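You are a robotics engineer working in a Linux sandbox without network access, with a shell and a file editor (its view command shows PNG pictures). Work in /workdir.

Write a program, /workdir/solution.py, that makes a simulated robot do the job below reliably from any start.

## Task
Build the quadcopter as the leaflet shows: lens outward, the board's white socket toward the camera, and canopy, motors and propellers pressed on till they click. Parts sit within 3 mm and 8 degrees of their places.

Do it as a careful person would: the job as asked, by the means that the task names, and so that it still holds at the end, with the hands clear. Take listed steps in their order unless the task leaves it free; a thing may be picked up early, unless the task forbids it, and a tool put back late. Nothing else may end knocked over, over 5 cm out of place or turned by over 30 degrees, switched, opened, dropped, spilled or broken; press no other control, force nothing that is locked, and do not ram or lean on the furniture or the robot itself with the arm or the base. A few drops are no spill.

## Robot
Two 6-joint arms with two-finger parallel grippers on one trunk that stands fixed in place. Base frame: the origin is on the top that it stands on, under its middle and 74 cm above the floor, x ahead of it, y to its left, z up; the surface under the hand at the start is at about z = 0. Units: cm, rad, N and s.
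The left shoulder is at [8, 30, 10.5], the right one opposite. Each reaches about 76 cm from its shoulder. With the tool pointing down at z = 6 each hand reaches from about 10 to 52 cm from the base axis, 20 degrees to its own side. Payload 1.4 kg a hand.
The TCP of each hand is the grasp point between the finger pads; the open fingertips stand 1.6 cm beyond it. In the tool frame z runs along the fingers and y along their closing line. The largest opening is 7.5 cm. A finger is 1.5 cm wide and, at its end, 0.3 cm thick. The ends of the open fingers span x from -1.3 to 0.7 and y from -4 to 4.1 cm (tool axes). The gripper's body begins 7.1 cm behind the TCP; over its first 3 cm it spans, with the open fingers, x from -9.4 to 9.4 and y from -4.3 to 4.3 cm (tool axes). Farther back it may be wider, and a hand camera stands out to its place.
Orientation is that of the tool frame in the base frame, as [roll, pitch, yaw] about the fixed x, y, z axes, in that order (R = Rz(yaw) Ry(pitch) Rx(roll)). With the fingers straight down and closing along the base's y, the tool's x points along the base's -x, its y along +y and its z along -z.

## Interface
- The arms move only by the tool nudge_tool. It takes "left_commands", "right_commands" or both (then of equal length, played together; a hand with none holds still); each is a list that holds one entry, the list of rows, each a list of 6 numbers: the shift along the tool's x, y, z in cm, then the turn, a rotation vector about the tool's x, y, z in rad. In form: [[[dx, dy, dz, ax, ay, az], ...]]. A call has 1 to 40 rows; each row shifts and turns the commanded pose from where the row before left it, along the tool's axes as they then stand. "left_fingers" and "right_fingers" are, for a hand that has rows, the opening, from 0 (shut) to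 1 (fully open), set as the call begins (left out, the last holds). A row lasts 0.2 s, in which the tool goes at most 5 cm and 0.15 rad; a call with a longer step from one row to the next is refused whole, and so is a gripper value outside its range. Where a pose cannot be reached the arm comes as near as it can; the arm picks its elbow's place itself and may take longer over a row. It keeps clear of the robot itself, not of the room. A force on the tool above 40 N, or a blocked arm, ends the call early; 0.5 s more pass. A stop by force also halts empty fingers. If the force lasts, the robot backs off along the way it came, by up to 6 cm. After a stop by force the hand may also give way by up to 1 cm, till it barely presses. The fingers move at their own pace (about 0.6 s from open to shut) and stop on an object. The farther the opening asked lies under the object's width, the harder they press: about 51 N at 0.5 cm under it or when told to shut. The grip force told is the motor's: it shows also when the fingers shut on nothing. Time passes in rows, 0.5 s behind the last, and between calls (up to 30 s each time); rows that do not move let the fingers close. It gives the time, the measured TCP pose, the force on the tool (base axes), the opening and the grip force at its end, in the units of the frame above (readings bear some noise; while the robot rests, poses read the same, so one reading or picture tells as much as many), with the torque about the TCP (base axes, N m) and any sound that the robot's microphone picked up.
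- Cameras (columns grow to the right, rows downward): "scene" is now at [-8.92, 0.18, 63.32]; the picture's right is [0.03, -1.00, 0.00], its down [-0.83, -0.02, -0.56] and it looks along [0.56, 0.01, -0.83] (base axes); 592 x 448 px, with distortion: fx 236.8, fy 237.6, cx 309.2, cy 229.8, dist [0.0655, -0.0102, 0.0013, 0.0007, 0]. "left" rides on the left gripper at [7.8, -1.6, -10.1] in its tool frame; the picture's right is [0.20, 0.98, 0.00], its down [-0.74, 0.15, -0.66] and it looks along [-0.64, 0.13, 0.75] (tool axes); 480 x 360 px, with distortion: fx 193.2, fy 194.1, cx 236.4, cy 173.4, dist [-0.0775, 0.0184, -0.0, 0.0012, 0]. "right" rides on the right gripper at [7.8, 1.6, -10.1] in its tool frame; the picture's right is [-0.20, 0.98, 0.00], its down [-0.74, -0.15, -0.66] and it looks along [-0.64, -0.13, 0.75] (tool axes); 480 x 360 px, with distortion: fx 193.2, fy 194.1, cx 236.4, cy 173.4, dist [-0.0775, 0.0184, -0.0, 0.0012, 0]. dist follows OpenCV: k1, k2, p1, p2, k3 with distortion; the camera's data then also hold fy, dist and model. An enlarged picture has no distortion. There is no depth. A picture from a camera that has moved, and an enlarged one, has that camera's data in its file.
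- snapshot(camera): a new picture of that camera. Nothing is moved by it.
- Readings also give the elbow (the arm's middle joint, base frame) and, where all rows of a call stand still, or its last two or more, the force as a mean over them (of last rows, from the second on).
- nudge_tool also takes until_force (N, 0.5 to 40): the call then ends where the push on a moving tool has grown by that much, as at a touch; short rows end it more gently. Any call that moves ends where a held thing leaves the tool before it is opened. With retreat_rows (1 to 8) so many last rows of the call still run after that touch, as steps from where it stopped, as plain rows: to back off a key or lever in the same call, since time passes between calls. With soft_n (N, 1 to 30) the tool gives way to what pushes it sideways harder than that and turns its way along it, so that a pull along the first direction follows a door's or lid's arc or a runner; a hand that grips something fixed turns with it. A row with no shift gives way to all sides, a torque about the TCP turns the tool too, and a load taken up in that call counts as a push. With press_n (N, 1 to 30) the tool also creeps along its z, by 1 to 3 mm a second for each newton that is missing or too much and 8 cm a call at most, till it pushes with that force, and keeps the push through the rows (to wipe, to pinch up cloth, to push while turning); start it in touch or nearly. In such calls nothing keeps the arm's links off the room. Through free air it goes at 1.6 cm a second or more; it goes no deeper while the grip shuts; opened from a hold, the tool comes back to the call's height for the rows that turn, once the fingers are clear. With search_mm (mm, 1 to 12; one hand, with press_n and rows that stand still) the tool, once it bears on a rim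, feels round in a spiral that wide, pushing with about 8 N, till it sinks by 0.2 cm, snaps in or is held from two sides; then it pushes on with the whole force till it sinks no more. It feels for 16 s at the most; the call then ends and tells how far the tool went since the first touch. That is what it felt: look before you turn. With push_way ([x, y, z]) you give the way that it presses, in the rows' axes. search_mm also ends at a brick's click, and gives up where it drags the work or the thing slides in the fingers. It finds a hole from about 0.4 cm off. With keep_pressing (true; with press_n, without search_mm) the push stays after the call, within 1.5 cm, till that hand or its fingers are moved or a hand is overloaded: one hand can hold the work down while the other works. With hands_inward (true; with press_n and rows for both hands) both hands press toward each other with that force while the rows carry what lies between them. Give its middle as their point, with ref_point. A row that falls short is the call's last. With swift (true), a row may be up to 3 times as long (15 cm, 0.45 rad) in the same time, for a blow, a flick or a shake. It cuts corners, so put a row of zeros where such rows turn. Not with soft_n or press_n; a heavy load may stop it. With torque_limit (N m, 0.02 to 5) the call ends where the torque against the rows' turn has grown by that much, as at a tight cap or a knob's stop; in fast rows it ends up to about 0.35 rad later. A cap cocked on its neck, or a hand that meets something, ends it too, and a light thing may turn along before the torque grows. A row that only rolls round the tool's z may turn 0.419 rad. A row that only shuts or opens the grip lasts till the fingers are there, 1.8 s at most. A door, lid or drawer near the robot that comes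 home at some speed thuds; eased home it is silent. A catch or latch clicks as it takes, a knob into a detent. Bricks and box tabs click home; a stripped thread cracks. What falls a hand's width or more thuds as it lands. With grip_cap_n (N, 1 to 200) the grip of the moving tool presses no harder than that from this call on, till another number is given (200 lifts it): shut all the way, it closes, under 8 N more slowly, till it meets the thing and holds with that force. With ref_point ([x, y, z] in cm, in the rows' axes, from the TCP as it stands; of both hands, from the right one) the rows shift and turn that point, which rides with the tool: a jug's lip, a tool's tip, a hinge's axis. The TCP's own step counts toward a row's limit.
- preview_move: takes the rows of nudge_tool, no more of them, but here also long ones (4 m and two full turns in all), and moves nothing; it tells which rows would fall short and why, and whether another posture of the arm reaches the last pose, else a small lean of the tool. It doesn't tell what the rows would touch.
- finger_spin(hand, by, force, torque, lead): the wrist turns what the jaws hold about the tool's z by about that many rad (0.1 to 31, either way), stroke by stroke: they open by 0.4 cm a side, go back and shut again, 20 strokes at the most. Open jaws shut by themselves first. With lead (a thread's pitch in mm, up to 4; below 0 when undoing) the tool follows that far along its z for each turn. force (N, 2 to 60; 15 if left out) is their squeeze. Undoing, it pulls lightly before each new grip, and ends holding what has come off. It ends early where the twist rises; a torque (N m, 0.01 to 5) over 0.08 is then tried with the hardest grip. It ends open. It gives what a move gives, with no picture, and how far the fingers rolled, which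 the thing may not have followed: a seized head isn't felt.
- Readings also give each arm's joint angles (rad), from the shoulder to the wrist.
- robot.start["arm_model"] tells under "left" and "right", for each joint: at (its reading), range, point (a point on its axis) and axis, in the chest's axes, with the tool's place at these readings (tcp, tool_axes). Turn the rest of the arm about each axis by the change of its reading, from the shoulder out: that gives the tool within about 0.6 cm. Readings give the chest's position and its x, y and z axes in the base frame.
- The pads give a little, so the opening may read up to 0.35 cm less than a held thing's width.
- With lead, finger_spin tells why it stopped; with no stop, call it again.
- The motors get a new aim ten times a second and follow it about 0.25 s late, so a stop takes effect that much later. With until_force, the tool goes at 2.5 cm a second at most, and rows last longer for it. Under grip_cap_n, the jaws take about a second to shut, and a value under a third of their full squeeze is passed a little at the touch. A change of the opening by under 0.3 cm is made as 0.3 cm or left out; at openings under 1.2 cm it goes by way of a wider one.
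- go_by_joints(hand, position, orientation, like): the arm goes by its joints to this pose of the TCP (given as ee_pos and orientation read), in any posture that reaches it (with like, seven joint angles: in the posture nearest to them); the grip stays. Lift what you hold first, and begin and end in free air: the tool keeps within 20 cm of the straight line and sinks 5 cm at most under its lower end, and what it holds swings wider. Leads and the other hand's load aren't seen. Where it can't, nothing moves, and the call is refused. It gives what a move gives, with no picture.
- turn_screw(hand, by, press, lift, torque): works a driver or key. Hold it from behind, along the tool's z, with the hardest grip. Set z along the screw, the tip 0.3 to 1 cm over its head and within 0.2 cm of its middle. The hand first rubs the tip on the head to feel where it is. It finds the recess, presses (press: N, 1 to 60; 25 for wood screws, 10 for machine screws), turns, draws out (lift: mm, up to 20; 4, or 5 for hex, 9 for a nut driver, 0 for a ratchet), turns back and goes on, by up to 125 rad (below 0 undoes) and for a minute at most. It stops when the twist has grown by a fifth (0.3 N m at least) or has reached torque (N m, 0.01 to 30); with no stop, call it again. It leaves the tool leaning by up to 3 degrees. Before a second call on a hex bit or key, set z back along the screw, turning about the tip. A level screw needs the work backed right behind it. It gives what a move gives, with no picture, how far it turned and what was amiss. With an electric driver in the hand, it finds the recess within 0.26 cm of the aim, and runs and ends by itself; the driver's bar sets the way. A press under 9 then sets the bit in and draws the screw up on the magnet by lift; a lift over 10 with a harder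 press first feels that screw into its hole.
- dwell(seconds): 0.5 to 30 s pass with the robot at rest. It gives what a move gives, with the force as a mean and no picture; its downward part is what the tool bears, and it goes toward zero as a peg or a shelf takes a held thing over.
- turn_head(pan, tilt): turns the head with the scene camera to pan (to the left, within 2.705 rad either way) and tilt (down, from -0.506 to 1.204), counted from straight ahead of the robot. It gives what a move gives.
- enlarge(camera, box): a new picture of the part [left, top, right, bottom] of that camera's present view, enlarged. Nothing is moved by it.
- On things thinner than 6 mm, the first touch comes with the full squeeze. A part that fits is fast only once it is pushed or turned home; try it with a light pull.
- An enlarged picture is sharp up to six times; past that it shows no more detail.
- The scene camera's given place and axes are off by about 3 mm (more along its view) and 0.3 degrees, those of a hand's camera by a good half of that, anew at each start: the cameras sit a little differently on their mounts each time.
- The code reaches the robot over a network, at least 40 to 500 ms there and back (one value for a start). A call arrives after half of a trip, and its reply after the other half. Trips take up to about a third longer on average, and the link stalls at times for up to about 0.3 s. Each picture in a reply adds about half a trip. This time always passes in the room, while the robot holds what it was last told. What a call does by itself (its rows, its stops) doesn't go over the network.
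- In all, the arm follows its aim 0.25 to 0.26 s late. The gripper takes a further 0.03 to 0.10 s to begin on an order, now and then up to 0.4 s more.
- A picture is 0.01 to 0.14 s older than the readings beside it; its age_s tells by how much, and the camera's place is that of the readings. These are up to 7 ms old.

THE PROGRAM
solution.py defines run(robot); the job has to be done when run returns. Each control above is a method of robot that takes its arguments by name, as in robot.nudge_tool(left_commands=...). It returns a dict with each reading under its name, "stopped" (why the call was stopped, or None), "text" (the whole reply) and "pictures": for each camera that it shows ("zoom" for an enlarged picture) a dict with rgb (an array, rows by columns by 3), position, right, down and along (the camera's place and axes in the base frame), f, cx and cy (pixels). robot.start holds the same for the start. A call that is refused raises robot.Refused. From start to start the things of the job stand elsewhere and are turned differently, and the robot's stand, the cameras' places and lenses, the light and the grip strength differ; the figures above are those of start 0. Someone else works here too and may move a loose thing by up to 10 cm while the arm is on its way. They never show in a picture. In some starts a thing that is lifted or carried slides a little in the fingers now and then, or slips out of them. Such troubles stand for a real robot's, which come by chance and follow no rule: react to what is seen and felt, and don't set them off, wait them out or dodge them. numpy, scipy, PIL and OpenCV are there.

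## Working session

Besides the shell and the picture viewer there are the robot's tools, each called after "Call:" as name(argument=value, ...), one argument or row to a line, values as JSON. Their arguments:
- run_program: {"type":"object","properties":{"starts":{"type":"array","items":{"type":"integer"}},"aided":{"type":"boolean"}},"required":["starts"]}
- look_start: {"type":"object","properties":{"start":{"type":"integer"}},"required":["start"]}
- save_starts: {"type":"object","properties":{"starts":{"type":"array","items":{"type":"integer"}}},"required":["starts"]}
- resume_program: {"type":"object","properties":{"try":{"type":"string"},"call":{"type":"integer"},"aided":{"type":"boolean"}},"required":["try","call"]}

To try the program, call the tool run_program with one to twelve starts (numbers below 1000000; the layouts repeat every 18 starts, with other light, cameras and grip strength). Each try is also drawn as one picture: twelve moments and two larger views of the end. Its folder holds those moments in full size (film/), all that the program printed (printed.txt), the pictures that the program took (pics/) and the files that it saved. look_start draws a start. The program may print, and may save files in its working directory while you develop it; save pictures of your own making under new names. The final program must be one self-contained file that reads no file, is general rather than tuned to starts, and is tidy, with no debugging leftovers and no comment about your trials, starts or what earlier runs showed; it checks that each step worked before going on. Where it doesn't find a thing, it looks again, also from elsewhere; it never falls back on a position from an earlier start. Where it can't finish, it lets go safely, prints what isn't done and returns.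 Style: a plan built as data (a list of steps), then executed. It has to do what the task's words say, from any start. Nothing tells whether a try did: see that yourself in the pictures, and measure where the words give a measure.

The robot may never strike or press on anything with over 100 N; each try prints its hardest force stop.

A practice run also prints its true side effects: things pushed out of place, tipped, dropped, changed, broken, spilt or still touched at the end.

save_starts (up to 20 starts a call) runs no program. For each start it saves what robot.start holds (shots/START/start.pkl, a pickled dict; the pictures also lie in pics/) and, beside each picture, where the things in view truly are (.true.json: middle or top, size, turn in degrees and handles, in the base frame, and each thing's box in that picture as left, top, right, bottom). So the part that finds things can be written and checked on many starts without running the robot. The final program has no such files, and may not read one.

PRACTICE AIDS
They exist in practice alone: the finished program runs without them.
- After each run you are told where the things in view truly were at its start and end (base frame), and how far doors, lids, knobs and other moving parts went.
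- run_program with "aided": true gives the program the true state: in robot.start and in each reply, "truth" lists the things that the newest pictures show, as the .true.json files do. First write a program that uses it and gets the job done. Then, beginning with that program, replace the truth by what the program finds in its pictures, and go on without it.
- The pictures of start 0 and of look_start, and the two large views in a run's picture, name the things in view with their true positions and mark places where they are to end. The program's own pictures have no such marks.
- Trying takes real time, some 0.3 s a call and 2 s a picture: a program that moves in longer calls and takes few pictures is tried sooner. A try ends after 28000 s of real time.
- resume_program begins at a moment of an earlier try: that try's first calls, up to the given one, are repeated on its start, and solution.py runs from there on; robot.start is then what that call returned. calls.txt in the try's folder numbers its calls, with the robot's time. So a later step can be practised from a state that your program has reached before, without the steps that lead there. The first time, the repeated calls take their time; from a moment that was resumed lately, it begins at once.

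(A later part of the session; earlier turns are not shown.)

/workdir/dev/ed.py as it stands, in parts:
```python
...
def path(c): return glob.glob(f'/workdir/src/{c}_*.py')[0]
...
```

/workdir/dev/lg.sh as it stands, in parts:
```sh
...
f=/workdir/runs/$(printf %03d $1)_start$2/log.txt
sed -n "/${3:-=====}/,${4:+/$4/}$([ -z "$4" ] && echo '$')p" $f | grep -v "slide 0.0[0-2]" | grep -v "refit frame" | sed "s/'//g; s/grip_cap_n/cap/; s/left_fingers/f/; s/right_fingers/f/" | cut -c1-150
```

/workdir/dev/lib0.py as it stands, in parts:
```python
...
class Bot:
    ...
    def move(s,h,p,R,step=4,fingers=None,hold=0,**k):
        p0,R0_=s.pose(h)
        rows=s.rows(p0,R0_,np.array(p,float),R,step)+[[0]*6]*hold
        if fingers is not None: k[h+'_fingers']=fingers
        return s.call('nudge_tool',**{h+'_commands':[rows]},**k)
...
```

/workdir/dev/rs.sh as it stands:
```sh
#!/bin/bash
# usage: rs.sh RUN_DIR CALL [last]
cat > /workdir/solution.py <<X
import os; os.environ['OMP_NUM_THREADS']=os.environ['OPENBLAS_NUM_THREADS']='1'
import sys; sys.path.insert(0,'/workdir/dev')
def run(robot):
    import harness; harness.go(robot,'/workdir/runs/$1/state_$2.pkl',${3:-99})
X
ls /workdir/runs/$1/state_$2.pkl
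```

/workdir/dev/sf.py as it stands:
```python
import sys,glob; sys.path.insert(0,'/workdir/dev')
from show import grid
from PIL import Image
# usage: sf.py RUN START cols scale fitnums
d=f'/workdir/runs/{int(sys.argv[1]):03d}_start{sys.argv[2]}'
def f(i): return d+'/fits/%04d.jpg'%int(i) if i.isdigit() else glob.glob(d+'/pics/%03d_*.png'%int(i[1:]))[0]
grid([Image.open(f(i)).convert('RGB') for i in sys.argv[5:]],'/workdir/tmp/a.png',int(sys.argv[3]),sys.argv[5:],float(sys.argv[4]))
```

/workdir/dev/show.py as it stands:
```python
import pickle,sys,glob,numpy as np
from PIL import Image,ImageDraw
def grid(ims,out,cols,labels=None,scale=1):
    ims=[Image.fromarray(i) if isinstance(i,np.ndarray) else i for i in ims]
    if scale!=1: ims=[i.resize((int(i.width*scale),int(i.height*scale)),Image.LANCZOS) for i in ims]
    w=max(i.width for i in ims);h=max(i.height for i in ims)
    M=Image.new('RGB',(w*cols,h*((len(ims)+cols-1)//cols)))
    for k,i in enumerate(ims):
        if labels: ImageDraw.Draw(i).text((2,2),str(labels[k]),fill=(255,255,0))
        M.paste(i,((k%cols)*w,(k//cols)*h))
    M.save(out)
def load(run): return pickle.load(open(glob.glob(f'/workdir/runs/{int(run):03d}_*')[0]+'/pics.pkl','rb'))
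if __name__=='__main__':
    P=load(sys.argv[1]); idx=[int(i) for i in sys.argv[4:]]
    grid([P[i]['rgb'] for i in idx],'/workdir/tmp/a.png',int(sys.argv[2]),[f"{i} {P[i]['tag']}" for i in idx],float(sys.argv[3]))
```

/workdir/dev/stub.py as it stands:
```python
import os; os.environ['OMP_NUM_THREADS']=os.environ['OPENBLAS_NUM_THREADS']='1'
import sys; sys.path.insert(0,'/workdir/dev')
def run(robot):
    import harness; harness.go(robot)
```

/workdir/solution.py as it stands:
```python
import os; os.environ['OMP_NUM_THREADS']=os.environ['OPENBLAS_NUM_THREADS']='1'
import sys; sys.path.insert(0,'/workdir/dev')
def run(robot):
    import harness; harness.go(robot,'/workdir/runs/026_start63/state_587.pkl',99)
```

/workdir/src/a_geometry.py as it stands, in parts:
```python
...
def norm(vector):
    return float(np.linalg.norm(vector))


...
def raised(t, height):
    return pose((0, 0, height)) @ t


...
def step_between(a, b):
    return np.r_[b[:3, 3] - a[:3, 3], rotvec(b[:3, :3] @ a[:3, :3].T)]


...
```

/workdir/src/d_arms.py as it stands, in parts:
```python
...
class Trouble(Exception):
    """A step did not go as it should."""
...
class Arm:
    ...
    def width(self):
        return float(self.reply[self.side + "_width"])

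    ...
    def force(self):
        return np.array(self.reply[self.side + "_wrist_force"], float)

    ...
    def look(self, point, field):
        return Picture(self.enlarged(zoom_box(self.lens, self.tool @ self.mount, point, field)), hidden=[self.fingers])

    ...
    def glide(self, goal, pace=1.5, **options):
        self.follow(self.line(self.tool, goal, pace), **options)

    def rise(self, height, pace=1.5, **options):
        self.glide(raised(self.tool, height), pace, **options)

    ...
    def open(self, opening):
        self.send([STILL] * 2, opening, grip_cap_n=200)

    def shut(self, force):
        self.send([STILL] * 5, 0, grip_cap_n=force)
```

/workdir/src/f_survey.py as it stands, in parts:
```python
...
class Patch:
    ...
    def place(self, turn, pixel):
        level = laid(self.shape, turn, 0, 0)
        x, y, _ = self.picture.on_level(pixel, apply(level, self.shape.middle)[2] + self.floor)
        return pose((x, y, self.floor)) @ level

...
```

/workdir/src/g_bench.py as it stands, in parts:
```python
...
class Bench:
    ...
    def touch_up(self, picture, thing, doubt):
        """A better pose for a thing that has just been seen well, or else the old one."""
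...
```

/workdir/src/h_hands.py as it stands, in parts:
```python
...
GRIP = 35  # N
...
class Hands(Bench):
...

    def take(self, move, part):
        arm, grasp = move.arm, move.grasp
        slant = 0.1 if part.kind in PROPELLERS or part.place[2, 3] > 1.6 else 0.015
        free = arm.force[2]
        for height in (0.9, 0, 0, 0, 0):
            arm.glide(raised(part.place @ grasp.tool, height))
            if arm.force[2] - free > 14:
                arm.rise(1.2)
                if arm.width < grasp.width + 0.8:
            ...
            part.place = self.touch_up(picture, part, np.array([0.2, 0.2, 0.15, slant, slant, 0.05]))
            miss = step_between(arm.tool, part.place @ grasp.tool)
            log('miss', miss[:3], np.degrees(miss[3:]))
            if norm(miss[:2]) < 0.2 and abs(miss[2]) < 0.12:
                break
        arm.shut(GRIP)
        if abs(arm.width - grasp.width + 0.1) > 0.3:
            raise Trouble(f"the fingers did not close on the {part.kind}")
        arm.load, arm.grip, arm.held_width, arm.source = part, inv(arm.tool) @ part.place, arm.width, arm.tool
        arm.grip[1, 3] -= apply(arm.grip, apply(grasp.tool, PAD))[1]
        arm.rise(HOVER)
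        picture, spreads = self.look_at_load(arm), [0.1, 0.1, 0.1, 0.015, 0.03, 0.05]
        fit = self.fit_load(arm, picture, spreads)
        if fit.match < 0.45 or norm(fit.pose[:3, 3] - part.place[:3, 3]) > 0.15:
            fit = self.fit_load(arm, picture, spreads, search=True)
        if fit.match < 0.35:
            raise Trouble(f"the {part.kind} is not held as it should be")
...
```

```bash
cd /workdir && cat src/b_shapes.py; for r in 033 034; do echo == $r; grep "MOVE\|Trouble\|grip_cap_n': 35" runs/${r}_start63/log.txt | cut -c1-160 | tail -25; done; cat tmp/v4.py
```

```text
# The frame's nose, with the pocket for the camera, points along its -y. Every part has z = 0 at its underside.
CORNERS = [(-1, -1), (1, -1), (1, 1), (-1, 1)]
CUP, DECK, POCKET = 6.2, 1.5, -4.7


def frame_shape():
    deck, pocket = (1.2, DECK), (DECK, 2.33)
    solids = [Solid(box(both(2.59), (-5.9, 5.59), deck), "teal")]
    for sx, sy in CORNERS:
        x, y, px, py = sx * CUP, sy * CUP, sx * 1.85, sy * 1.85
        solids += [
            Solid(lathe([(1.22, 1.15), (1.22, 2.44)], x, y), "teal"),
            Solid(lathe([(0.98, 2.43), (0.98, 2.442)], x, y), "hollow", faint=True),
            Solid(lathe([(0.4, 0), (0.55, 1.15)], x, y, 12), "foot", smooth=True, faint=True),
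            Solid(box((1.5, 7.8), both(0.692), deck) @ rot_z(np.arctan2(sy, sx)).T, "teal"),
            Solid(box((sx * 1.32, sx * 1.5), (sy * 1.11, sy * 2.99), (DECK, 2.01)), "teal"),
            Solid(box((sx * 1.56, sx * 2.49), (sy * 1.56, sy * 2.14), (DECK, 3.17)), "teal"),
            Solid(lathe([(0.277, 3.17), (0.277, 3.43)], px, py, 12), "teal"),
            Solid(lathe([(0.148, 3.43), (0.148, 3.9), (0.03, 4.05)], px, py, 12), "teal", smooth=True)]
    for s in (-1, 1):
        solids += [
            Solid(box(both(1.5), (s * 2.82, s * 2.99), (DECK, 2.01)), "teal"),
            Solid(box((s * 1.02, s * 1.2), (POCKET - 1.047, POCKET + 1.047), pocket), "teal"),
            Solid(box(both(1.2), (POCKET + s * 0.872, POCKET + s * 1.047), pocket), "teal")]
    return Shape(solids)


def battery_shape():
    shell, wrapping = box(both(1.25), both(2.755), (0.015, 1.575), 0.24), box(both(1.26), both(3), (0, 1.6), 0.31)
    solids = [Solid(np.clip(wrapping, (-9, -2.235, -9), (9, 2.235, 9)), "yellow", smooth=True)]
    for s in (-1, 1):
        solids.append(Solid(np.c_[shell[:, 0], s * np.maximum(shell[:, 1], 2.235), shell[:, 2]], "black", smooth=True))
    return Shape(solids)


def board_shape():
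    solids = [Solid(box(both(2.2), both(2.2), (0, 0.155)), "green"),
              Solid(box(both(0.89), both(0.79), (0.1, 1.145)), "grey"),
              Solid(box(both(0.8), (-2.05, -1.46), (0.155, 0.54)), "white")]
    solids += [Solid(lathe([(0.205, 0.15), (0.205, 0.157)], sx * 1.85, sy * 1.85, 16), "hollow", faint=True)
               for sx, sy in CORNERS]
    solids += [Solid(box(both(0.2), both(0.2), (0.155, 0.23)) + (x, y, 0), "black")
               for x in (-1.5, 1.5) for y in (-0.7, 0, 0.7)]
    return Shape(solids)


def canopy_shape():
    shell = np.vstack([box(both(2.5), both(2.5), (0, 1.77)), box(both(1.7), both(1.7), (1.77, 2.47))])
    return Shape([Solid(shell, "white"), Solid(box(both(2.27), both(2.27), (-0.002, 0.1)), "hollow")])


def camera_shape():
    lens = lathe([(0.607, 0.8), (0.607, 1.73), (0.545, 1.79)]) @ rot_x(PI / 2).T + (0, 0, 1.625)
    return Shape([Solid(box(both(0.954), both(0.804), (0, 2.41), 0.13), "grey", smooth=True),
                  Solid(lens, "black", smooth=True)])


def motor_shape():
    return Shape([Solid(lathe([(0.79, 0), (0.9, 0.11), (0.9, 1.11)]), "grey", smooth=True),
                  Solid(lathe([(0.9, 1.11), (0.9, 2.09), (0.79, 2.2)]), "red"),
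                  Solid(lathe([(0.655, 2.19), (0.655, 2.202)]), "copper", faint=True),
                  Solid(lathe([(0.43, 2.19), (0.43, 2.204)]), "red", faint=True),
                  Solid(lathe([(0.23, 2.2), (0.23, 2.95), (0.18, 3.01)], sides=16), "grey", smooth=True)])


def propeller_shape(paint, handed):
    stations = [(0.55, 0.45, 0.65), (1.2, 0.59, 0.58), (2.0, 0.69, 0.5), (2.8, 0.705, 0.42), (3.6, 0.615, 0.34),
                (4.4, 0.445, 0.26)]
    cuts = [box((x, x), both(chord), both(0.04))[:4] @ rot_x(handed * twist).T + (0, 0, 0.7)
            for x, chord, twist in stations]
    blades = [Solid(np.vstack(pair) @ rot_z(side).T, paint, smooth=True)
              for side in (0, PI) for pair in zip(cuts, cuts[1:])]
    return Shape([Solid(lathe([(0.75, 0), (0.75, 1.1)]), paint), Solid(lathe([(0.3, -0.002), (0.3, 0.1)], sides=16), "hollow")] + blades)


# Cuts through a finger in the tool's axes: z, the x of its two edges, its pad's and its back's distance from the jaw.
FINGER_CUTS = [(1.6, 0.45, -0.35, 0.02, 0.12), (1.45, 0.62, -0.45, 0, 0.24), (0.7, 0.7, -1.1, 0, 0.34),
               (-0.3, 0.7, -1.8, 0, 0.51), (-1.6, 0.7, -2.9, 0.06, 0.81), (-3.2, 0.7, -4.4, 0.16, 1.48),
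               (-4.6, 0.7, -6.4, 0.24, 2.09), (-6.0, 0.7, -9.4, 0.3, 2.3)]


@lru_cache(maxsize=64)
def finger_shape(width, paint="finger", cuts=len(FINGER_CUTS)):
    solids = []
    for s in (-1, 1):
        rings = [[(x, s * (width / 2 + y), z) for x, y in ((front, pad), (front, back), (rear, pad), (rear, 0.7 * back))]
                 for z, front, rear, pad, back in FINGER_CUTS[:cuts]]
        solids += [Solid(a + b, paint, smooth=True) for a, b in zip(rings, rings[1:])]
    return Shape(solids)


def rest_shape():
    return Shape([Solid(box(both(3), both(3), (0, 0.3)), "wood"), Solid(box(both(1.3), both(2.5), (0.3, 1.3)), "wood")])


def plank_shape():
    pegs = [Solid(lathe([(0.18, 0.9), (0.18, 1.5)], sx * 5.2, sy * 2.8, 8), "brass", smooth=True) for sx, sy in CORNERS]
    return Shape([Solid(box(both(11), both(5.5), (0, 0.9)), "pine")] + pegs)


def leaflet_shape():
    strips = [(y, y + 7) for y in range(-21, 21, 7)]
    return Shape([Solid(np.vstack([box(both(9.65), ys, (0, 0.1)), box(both(0.1), ys, (0, 26.5))]), "white") for ys in strips])


def robot_shape(mast_foot, mast_top, plate, shoulder_radius):
    """The mast of the scene camera and the arms' feet."""
    solids = [Solid(lathe([(5.1, 0), (5.1, plate[2])], sides=12), "robot"),
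              Solid(np.vstack([box(*mast_foot), box(mast_top, both(2.6), (44, 45))]), "robot")]
    for y in both(30):
        solids += [Solid(box(both(plate[0]), both(plate[1]), (0, plate[2])) + (6, y, 0), "robot"),
                   Solid(lathe([(4.8, 0), (shoulder_radius, 8), (shoulder_radius, 15)], 6, y, 12), "robot")]
    return Shape(solids)


ROBOT = robot_shape((both(3.6), both(3.6), (0, 6)), (-14, -6), (4.5, 10.3, 0.8), 6.5)  # what it hides of the bench
KEEP_OUT = robot_shape(((-3, 5), both(2.6), (0, 1)), (-14.5, -9), (3.7, 11.3, 6.2), 4.8)  # where it lets no hand go
SHAPES = {"frame": frame_shape(), "battery": battery_shape(), "board": board_shape(), "canopy": canopy_shape(),
          "camera": camera_shape(), "motor": motor_shape(),
          "orange": propeller_shape("orange", 1), "blue": propeller_shape("blue", -1),
          "rest": rest_shape(), "plank": plank_shape(), "leaflet": leaflet_shape()}
== 033
MOVE right False 1.04 0.68 10.86 1.50
MOVE right False 13.03 11.36 13.59 1.50
MOVE right False 10.97 12.64 15.56 1.50
MOVE right False 25.03 24.64 17.14 1.50
MOVE right False 22.97 24.64 17.82 1.50
MOVE right True 30.72 30.00 20.96 1.50
Trouble the right arm fell short 
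MOVE right False 11.57 12.00 16.42 1.50
MOVE right False 6.47 6.00 16.87 1.50
MOVE left True 18.63 18.00 25.45 1.15
MOVE right True 12.63 12.00 29.72 1.15
Trouble no orange is within reach 
Trouble no orange is within reach 
Trouble no orange is within reach 
Trouble no orange is within reach 
MOVE right True 35.65 36.00 24.56 1.50
Trouble no orange is within reach 
Trouble no orange is within reach 
Trouble no orange is within reach 
== 034
MOVE right False 1.04 0.68 10.86 1.50
MOVE right False 13.03 11.36 13.59 1.50
MOVE right False 10.97 12.64 15.56 1.50
MOVE right False 25.03 24.64 17.14 1.50
MOVE right False 22.97 24.64 17.82 1.50
MOVE right True 30.72 30.00 20.96 1.50
Trouble the right arm fell short 
MOVE left True 18.97 18.00 24.40 1.10
MOVE right True 12.97 12.00 28.29 1.10
MOVE right False 11.66 12.00 16.44 1.50
MOVE right False 6.38 6.00 16.88 1.50
Trouble no orange is within reach 
Trouble no orange is within reach 
Trouble no orange is within reach 
Trouble no orange is within reach 
Trouble no orange is within reach 
Trouble no orange is within reach 
Trouble no orange is within reach 
import sys,os; sys.path.insert(0,'/workdir/dev'); os.chdir('/workdir/tmp')
import harness, devtools as D
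from devtools import *
class R: start={}
h,_=harness.restore(R,'/workdir/runs/026_start63/state_587.pkl'); D.log=lambda *a:None
part=[t for t in h.of_kind('orange') if t.seat is None][0]; things=[t for t in h.things if t is not part]
for arm in h.arms[1:]:
  for g in grasps_of('orange'):
    for k,tw in enumerate(twins('orange',part.place)):
        T=tw@g.tool
        if T[2,2]>-.7 or g.width!=1.2: continue
        js=[arm.joints_for(raised(T,z)) for z in(0,4)]
        pts=hand_points(arm.sign,2.2); bg=min(body_gap(arm.sign,j,pts,9) for j in js)
        if bg>-1.5 and room(js[0])>0: print(arm.side,g.width,k,T[:3,3],T[:3,2].round(2),'room',[round(room(j),2) for j in js],np.argmin(np.minimum(js[0]-LOWEST,HIGHEST-js[0])),'body %.1f'%bg,'clear %.2f'%clearance(apply(T,pts),things,2),'%.1f %.1f'%(reach_cost(arm,T,1),crowding_cost(arm,T,g.width,.5,things,.8)))
```

```bash
cd /workdir && cat dev/ed.py && python3 - <<'E'
import sys; sys.path.insert(0,'dev')
from ed import *
s=open('src/h_hands.py').read()
a=s.index("    def take(self, move, part):"); b=s.index("        arm.load, arm.grip, arm.held_width, arm.source")
new='''    def close_on(self, arm, part, grasp, depth):
        """Brings the fingers round a part, by sight, and shuts them. Tells whether they stopped at its width."""
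        slant = 0.1 if part.kind in PROPELLERS or part.place[2, 3] > 1.6 else 0.015
        free = arm.force[2]
        for height in (0.9, 0, 0, 0, 0):
            arm.glide(raised(part.place @ grasp.tool, height - depth))
            if arm.force[2] - free > 14:
                arm.rise(1.2)
                if arm.width < grasp.width + 0.8:
                    raise Trouble(f"a finger came down on something beside the {part.kind}")
                arm.open(grasp.width + 0.6)
            picture = arm.look(part.middle, 2 * part.shape.radius + 1.2)
            part.place = self.touch_up(picture, part, np.array([0.2, 0.2, 0.15, slant, slant, 0.05]))
            miss = step_between(arm.tool, raised(part.place @ grasp.tool, -depth))
            log('miss', miss[:3], np.degrees(miss[3:]))
            if norm(miss[:2]) < 0.2 and abs(miss[2]) < 0.12:
                break
        arm.shut(GRIP)
        return abs(arm.width - grasp.width + 0.1) < 0.3

    def take(self, move, part):
        arm, grasp = move.arm, move.grasp
        for depth in (0, 0.22):
            if self.close_on(arm, part, grasp, depth):
                break
            if depth or arm.width > 0.3:
                raise Trouble(f"the fingers did not close on the {part.kind}")
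            arm.open(grasp.width + 2 * GAP_TO_TAKE)  # they have shut above it
'''
open('src/h_hands.py','w').write(s[:a]+new+s[b:])
E
dev/rs.sh 026_start63 587
```

```text
import glob
def path(c): return glob.glob(f'/workdir/src/{c}_*.py')[0]
def sub(c,a,b):
    p=path(c); s=open(p).read(); assert s.count(a)==1,(p,s.count(a),a); open(p,'w').write(s.replace(a,b))
def between(c,a,b,new):
    p=path(c); s=open(p).read(); i=s.index(a); j=s.index(b,i) if b else len(s); open(p,'w').write(s[:i]+new+s[j:])
/workdir/runs/026_start63/state_587.pkl
```

Call:
resume_program(
  try="026_start63",
  call=587,
)

```text
start 63: the program ran to its end; ended at 1117 s after 241 calls; force stops 0; side effects: none; picture: runs/036_start63/film.png
truly, at the start (base frame, cm): quadcopter frame middle [17.1, 1.7, 2.0], turned -93.0 degrees; flight battery middle [30.1, 33.4, 0.8], turned 117.0 degrees; flight board middle [35.1, 16.6, 1.9], turned -60.0 degrees; flight camera middle [40.3, 24.8, 1.2], turned 50.0 degrees; quadcopter motor middle [30.1, 2.3, 0.9], turned -177.0 degrees; quadcopter motor middle [17.5, 12.8, 0.9], turned -59.0 degrees; quadcopter motor middle [30.3, -4.0, 0.9], turned -124.0 degrees; quadcopter motor middle [5.8, 10.4, 0.9], turned -67.0 degrees; orange propeller middle [38.3, -28.0, 0.6], turned 141.0 degrees; blue propeller middle [-0.5, -19.6, 0.6], turned -135.0 degrees; orange propeller middle [12.7, -21.7, 0.6], turned 91.0 degrees; blue propeller middle [24.4, -27.1, 1.5], turned 161.0 degrees; white canopy middle [35.4, -12.8, 1.3], turned -88.0 degrees; board rest middle [35.1, 16.6, 0.7], turned -60.0 degrees; propeller board middle [25.3, -25.6, 0.8], turned -88.0 degrees; quadcopter leaflet middle [50.9, 0.0, 13.3], turned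 -90.0 degrees
truly, at the end (base frame, cm): quadcopter frame middle [17.0, 1.8, 2.0], turned -94.0 degrees; flight battery middle [17.0, 1.8, 2.4], turned 86.0 degrees; flight camera middle [11.8, 2.1, 2.8], turned -94.0 degrees; quadcopter motor middle [22.8, -4.8, 3.1], turned -3.0 degrees; quadcopter motor middle [10.4, -4.0, 3.1], turned 80.0 degrees; quadcopter motor middle [23.6, 7.6, 3.1], turned 166.0 degrees; quadcopter motor middle [11.2, 8.4, 3.1], turned 168.0 degrees; orange propeller middle [11.2, 8.4, 4.4], turned -94.0 degrees; blue propeller middle [10.4, -4.0, 4.4], turned -94.0 degrees; orange propeller middle [22.8, -4.8, 4.4], turned 86.0 degrees; blue propeller middle [23.6, 7.6, 4.4], turned -94.0 degrees; white canopy middle [17.0, 1.8, 4.5], turned -3.0 degrees; propeller board middle [25.3, -25.6, 0.8], turned -88.0 degrees; board rest middle [35.1, 16.6, 0.7], turned -60.0 degrees
rear left propeller: the fingers did not close on the orange
rear left propeller: a finger came down on something beside the orange
rear left propeller: a finger came down on something beside the orange
rear left propeller: a finger came down on something beside the orange
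calls 828 clock 1111.4 wall 495 cpu 33
```

```bash
cd /workdir && grep -v "^guess\|^room\|^slide\|^preview" runs/036_start63/log.txt | cut -c1-170 | sed "s/'//g; s/grip_cap_n/cap/; s/right_fingers/f/" | sed -n 7,100p
```

```text
MOVE right True 18.46 18.17 20.67 1.20
610 t831 R2 {cap: 200, f: 0.37} -> [9.86 -4.30 10.20] F-0 0 0 w2.74 g0  
612 t833 R5  -> [12.40 -18.08 6.66] F-0 0 0 w2.74 g0  
  #1 recognise orange m0.91 n0 [-0.05 -0.22 0.10] [0.64 1.78 0.51]
614 t835 R3  -> [12.37 -18.16 3.60] F-0 -0 1 w2.74 g0  
  #2 touch orange m0.89 n373 [-0.06 -0.00 -0.03] [-0.17 -0.14 -0.09]
miss [0.04 0.02 -0.99] [-0.18 -0.36 0.01]
616 t837 R1  -> [12.38 -18.10 2.63] F-0 0 0 w2.74 g0  
  #3 touch orange m0.88 n368 [-0.00 0.01 0.03] [-0.04 -0.20 -0.02]
miss [0.04 -0.00 -0.00] [-0.06 -0.44 0.02]
618 t840 R5 {cap: 35, f: 0.0} -> [12.39 -18.06 2.58] F0 1 -1 w0.00 g0  
619 t842 R2 {cap: 200, f: 0.29} -> [12.37 -18.12 2.53] F0 -0 1 w2.21 g0  
620 t843 R1  -> [12.47 -17.98 3.14] F-1 -1 -1 w2.21 g0  
  #4 touch orange m0.90 n366 [0.07 0.07 -0.03] [0.20 0.13 10.17]
miss [-0.67 -0.09 -0.75] [-0.03 0.05 9.99]
622 t845 R2  -> [11.64 -18.24 2.54] F0 -1 -0 w2.21 g0  
  #5 touch orange m0.91 n374 [-0.02 -0.00 0.05] [-0.06 -0.09 0.05]
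miss [0.12 0.12 -0.13] [0.36 -0.00 0.75]
624 t846 R1  -> [11.73 -18.12 2.45] F-0 -0 1 w2.21 g0  
  #6 touch orange m0.91 n368 [-0.01 0.01 -0.03] [0.11 0.04 -0.01]
miss [0.03 0.01 -0.06] [0.05 -0.17 0.01]
626 t850 R5 {cap: 35, f: 0.0} -> [11.85 -18.06 2.39] F-0 0 -1 w0.00 g41  
Trouble the fingers did not close on the orange 
627 t851 R2 {cap: 200, f: 0.11} -> [11.82 -18.05 2.39] F-0 0 -0 w0.81 g0  
628 t852 R3  -> [11.81 -18.14 6.31] F0 0 -1 w0.81 g0  
630 t857 R17  -> [25.67 -30.10 33.02] F-0 0 -1 w0.81 g0  
  #7 survey res(35.2,16.6,0.6) fra(17.1,1.7,2.0) pla(25.3,-25.9,0.7) ora(13.1,-22.4,0.8L) blu(24.5,-27.3,1.4)
MOVE right True 20.50 54.48 16.75 0.10
639 t867 R2 {cap: 200, f: 0.23} -> [25.59 -30.12 33.04] F1 1 2 w1.71 g0  
641 t871 R16  -> [12.40 -18.98 7.02] F0 1 1 w1.71 g0  
  #8 recognise orange m0.70 n0 [-0.58 0.36 -1.88] [4.41 1.30 -0.71]
643 t874 R4  -> [12.16 -18.61 2.34] F3 3 15 w1.71 g0  
  #9 touch orange m0.71 n358 [-0.13 -0.02 0.25] [3.34 -0.75 -1.68]
miss [-0.15 -0.22 -0.69] [3.66 -0.85 -1.97]
645 t876 R1  -> [11.90 -18.87 2.00] F7 4 34 w1.68 g0  
646 t876 R1  -> [12.03 -18.82 2.42] F-0 -0 -0 w1.71 g0  
647 t878 R2 {cap: 200, f: 0.09} -> [12.04 -18.80 2.47] F1 0 1 w0.64 g0  
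  #10 touch orange m0.69 n345 [0.04 0.23 0.08] [1.54 0.39 0.30]
miss [0.01 0.15 -0.66] [0.89 0.48 0.12]
649 t880 R1  -> [12.04 -18.68 2.16] F3 2 18 w0.62 g0  
650 t881 R1  -> [12.02 -18.72 2.94] F0 1 -1 w0.64 g0  
Trouble a finger came down on something beside the orange 
651 t882 R2 {cap: 200, f: 0.19} -> [11.98 -18.65 3.01] F-0 -1 0 w1.43 g0  
652 t884 R3  -> [11.95 -18.73 6.92] F1 -0 -0 w1.43 g0  
654 t888 R16  -> [25.75 -29.85 32.98] F0 -0 -0 w1.43 g0  
  #11 survey res(35.2,16.6,0.6) fra(17.1,1.7,2.0) pla(25.3,-25.9,0.7) ora(13.1,-22.4,0.8L) blu(24.5,-27.3,1.4)
MOVE right True 20.61 54.70 17.01 0.10
663 t897 R2 {cap: 200, f: 0.23} -> [25.77 -29.80 32.99] F0 -0 0 w1.74 g0  
665 t901 R16  -> [12.71 -18.73 6.83] F0 -1 1 w1.74 g0  
  #12 recognise orange m0.67 n0 [-0.48 -0.95 -1.02] [-7.41 -3.97 2.29]
MOVE right True 19.22 49.84 20.60 0.10
669 t905 R2 {cap: 200, f: 0.23} -> [12.71 -18.75 6.81] F0 -0 1 w1.74 g0  
671 t913 R31  -> [11.81 -20.02 6.69] F1 0 -0 w1.74 g0  
  #13 recognise orange m0.65 n0 [0.09 1.30 -1.18] [-1.08 5.39 -2.06]
673 t915 R4  -> [12.26 -18.53 2.40] F3 1 11 w1.71 g0  
  #14 touch orange m0.65 n352 [-0.27 0.05 -0.11] [10.04 -1.82 -1.49]
miss [-0.24 -0.21 -0.60] [10.36 -1.75 -1.19]
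675 t917 R2  -> [11.99 -18.98 2.10] F6 -1 32 w1.71 g0  
676 t918 R1  -> [12.09 -18.83 2.64] F-0 0 -1 w1.74 g0  
677 t920 R2 {cap: 200, f: 0.09} -> [12.12 -18.73 2.70] F1 0 -0 w0.67 g0  
  #15 touch orange m0.72 n329 [0.04 0.22 -0.15] [0.63 1.50 0.39]
miss [-0.04 0.19 -1.04] [0.23 1.71 0.54]
679 t921 R1  -> [12.04 -18.69 2.13] F5 -1 23 w0.64 g0  
680 t922 R1  -> [12.00 -18.72 2.81] F1 -0 -1 w0.67 g0  
Trouble a finger came down on something beside the orange 
681 t924 R2 {cap: 200, f: 0.2} -> [12.07 -18.59 2.87] F-0 0 1 w1.46 g0  
682 t925 R3  -> [12.00 -18.63 6.79] F1 -1 0 w1.46 g0  
684 t930 R16  -> [25.82 -29.99 32.96] F0 1 -1 w1.46 g0  
  #16 survey res(35.2,16.6,0.6) fra(17.1,1.7,2.0) pla(25.3,-25.9,0.7) ora(13.1,-22.4,0.8L) blu(24.5,-27.3,1.4)
MOVE right True 22.43 49.84 20.50 0.10
693 t939 R2 {cap: 200, f: 0.23} -> [25.75 -29.99 33.04] F-0 -0 0 w1.76 g0  
695 t943 R17  -> [12.33 -18.75 6.88] F0 0 1 w1.76 g0  
  #17 recognise orange m0.72 n0 [-0.44 0.06 -1.34] [6.92 1.34 -1.25]
697 t946 R3  -> [12.04 -18.86 2.74] F0 1 1 w1.76 g0  
  #18 touch orange m0.68 n368 [-0.15 0.07 -0.15] [0.18 -0.68 -0.72]
miss [-0.02 0.03 -1.00] [0.52 -0.85 -0.98]
699 t948 R1  -> [11.92 -18.99 2.19] F2 4 19 w1.74 g0  
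700 t949 R1  -> [12.05 -18.79 2.76] F-1 0 -1 w1.76 g0  
701 t950 R2 {cap: 200, f: 0.09} -> [12.04 -18.77 2.82] F0 1 0 w0.76 g0  
  #19 touch orange m0.66 n373 [-0.04 0.08 -0.16] [-2.36 -0.25 0.75]
miss [-0.11 0.10 -1.38] [-2.70 -0.22 0.54]
703 t952 R1  -> [11.87 -18.84 2.04] F4 5 23 w0.73 g0  
704 t953 R1  -> [11.92 -18.76 2.62] F0 -0 -0 w0.76 g0  
Trouble a finger came down on something beside the orange 
705 t954 R2 {cap: 200, f: 0.21} -> [11.94 -18.73 2.64] F0 1 0 w1.54 g0  
706 t956 R3  -> [11.93 -18.84 6.62] F1 1 -1 w1.54 g0  
708 t960 R17  -> [25.38 -29.87 33.11] F0 0 -1 w1.54 g0  
  #20 survey res(35.2,16.6,0.6) fra(17.1,1.7,2.0) pla(25.3,-25.9,0.7) ora(13.1,-22.4,0.8L) blu(24.5,-27.3,1.4)
MOVE right True 22.25 54.70 19.87 0.10
717 t970 R2 {cap: 200, f: 0.23} -> [25.36 -29.92 33.15] F-0 -1 -0 w1.54 g0  
719 t974 R16  -> [12.99 -19.11 6.77] F-0 -0 2 w1.54 g0  
  #21 recognise orange m0.54 n0 [-0.60 -0.64 -0.86] [-7.31 -2.76 2.36]
721 t976 R3  -> [12.29 -19.25 2.40] F-1 0 0 w1.54 g0  
  #22 touch orange m0.53 n196 [0.12 -0.06 0.28] [1.80 6.00 -0.67]
```

```bash
cd /workdir && python3 dev/sf.py 036 63 3 0.9 3 4 6 8 9 17 && grep -v "^guess\|^room\|^slide\|^preview" runs/036_start63/log.txt | cut -c1-170 | sed "s/'//g; s/grip_cap_n/cap/; s/right_fingers/f/" | sed -n 101,122p
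```

```text
miss [0.38 -0.24 -0.59] [1.50 5.70 -0.55]
723 t979 R2  -> [12.42 -19.42 2.20] F6 -2 16 w1.79 g0  
724 t980 R1  -> [12.71 -19.34 2.90] F1 -1 -1 w1.82 g0  
725 t982 R2 {cap: 200, f: 0.09} -> [12.75 -19.32 2.91] F-2 -0 -1 w0.64 g0  
  #23 touch orange m0.83 n78 [-0.13 0.30 0.36] [-2.29 -1.43 1.56]
miss [-0.28 0.20 -0.88] [-2.41 -1.00 1.57]
727 t983 R1  -> [12.44 -19.17 2.17] F-0 0 -0 w0.64 g0  
  #24 touch orange m0.63 n102 [0.09 0.14 0.11] [1.14 0.54 0.24]
miss [0.10 0.17 0.03] [1.22 0.23 0.62]
729 t986 R5 {cap: 35, f: 0.0} -> [12.45 -19.25 2.15] F-1 -0 0 w0.06 g20  
730 t987 R3  -> [12.36 -19.21 6.01] F2 -1 -1 w0.06 g21  
  #25 load orange m0.97 n33 [-0.01 -0.06 0.12] [-1.66 0.43 -0.03]
grip [0.18 -0.01 -0.16 0.01 -0.01 -0.01]
733 t993 R20  -> [29.03 -0.18 6.82] F-0 0 1 w0.06 g20  
  #26 load orange m0.93 n31 [0.02 0.05 -0.01] [0.43 0.32 0.59]
735 t996 R3 {until_force: 12} -> [28.90 0.06 3.12] F0 1 0 w0.06 g20  
736 t998 R8 {press_n: 2} -> [28.93 0.26 2.07] F1 1 0 w0.06 g20  
landed [0.01 0.26 -0.67 0.02 -0.01 0.01]
737 t1000 R2 {cap: 200, f: 0.11} -> [28.89 0.27 2.03] F0 -1 3 w0.92 g0  
738 t1002 R7  -> [28.58 -1.77 3.15] F-0 0 -2 w0.95 g0  
739 t1004 R3  -> [28.51 -1.90 7.11] F0 0 -1 w0.95 g0  
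  #27 recognise orange m0.66 n0 [-0.56 -0.25 0.36] [13.47 3.59 9.42]
```

View /workdir/tmp/a.png

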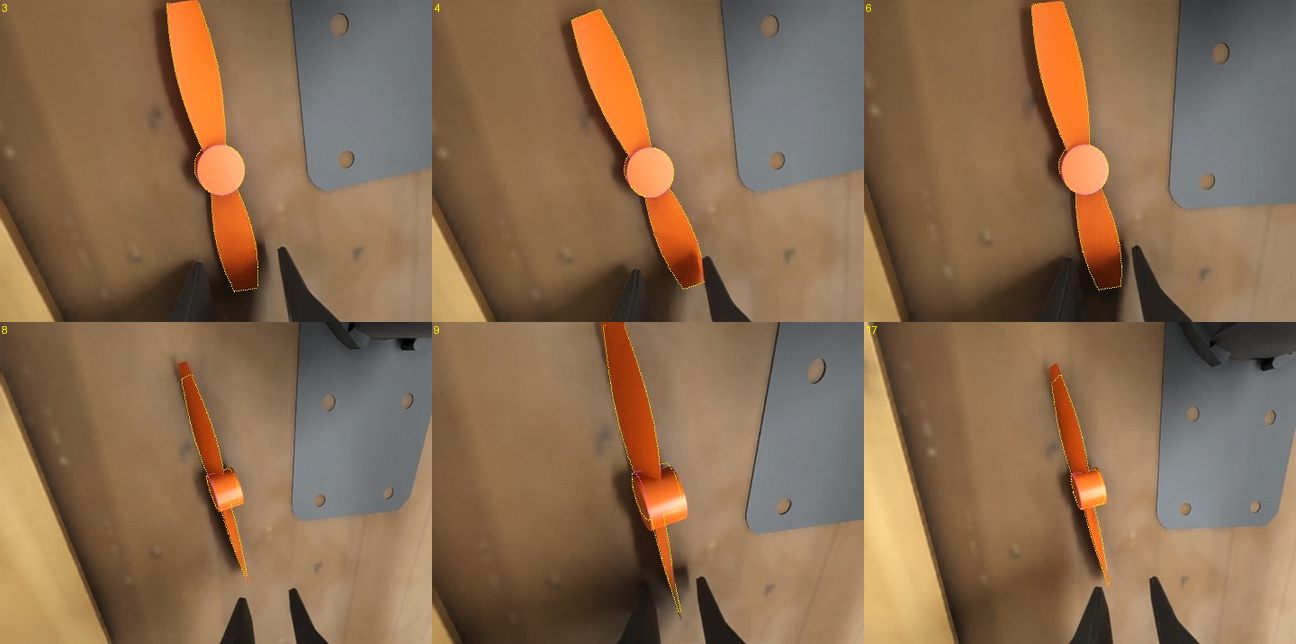

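```bash
cd /workdir && cp dev/stub.py solution.py
```

```text
(no output)
```

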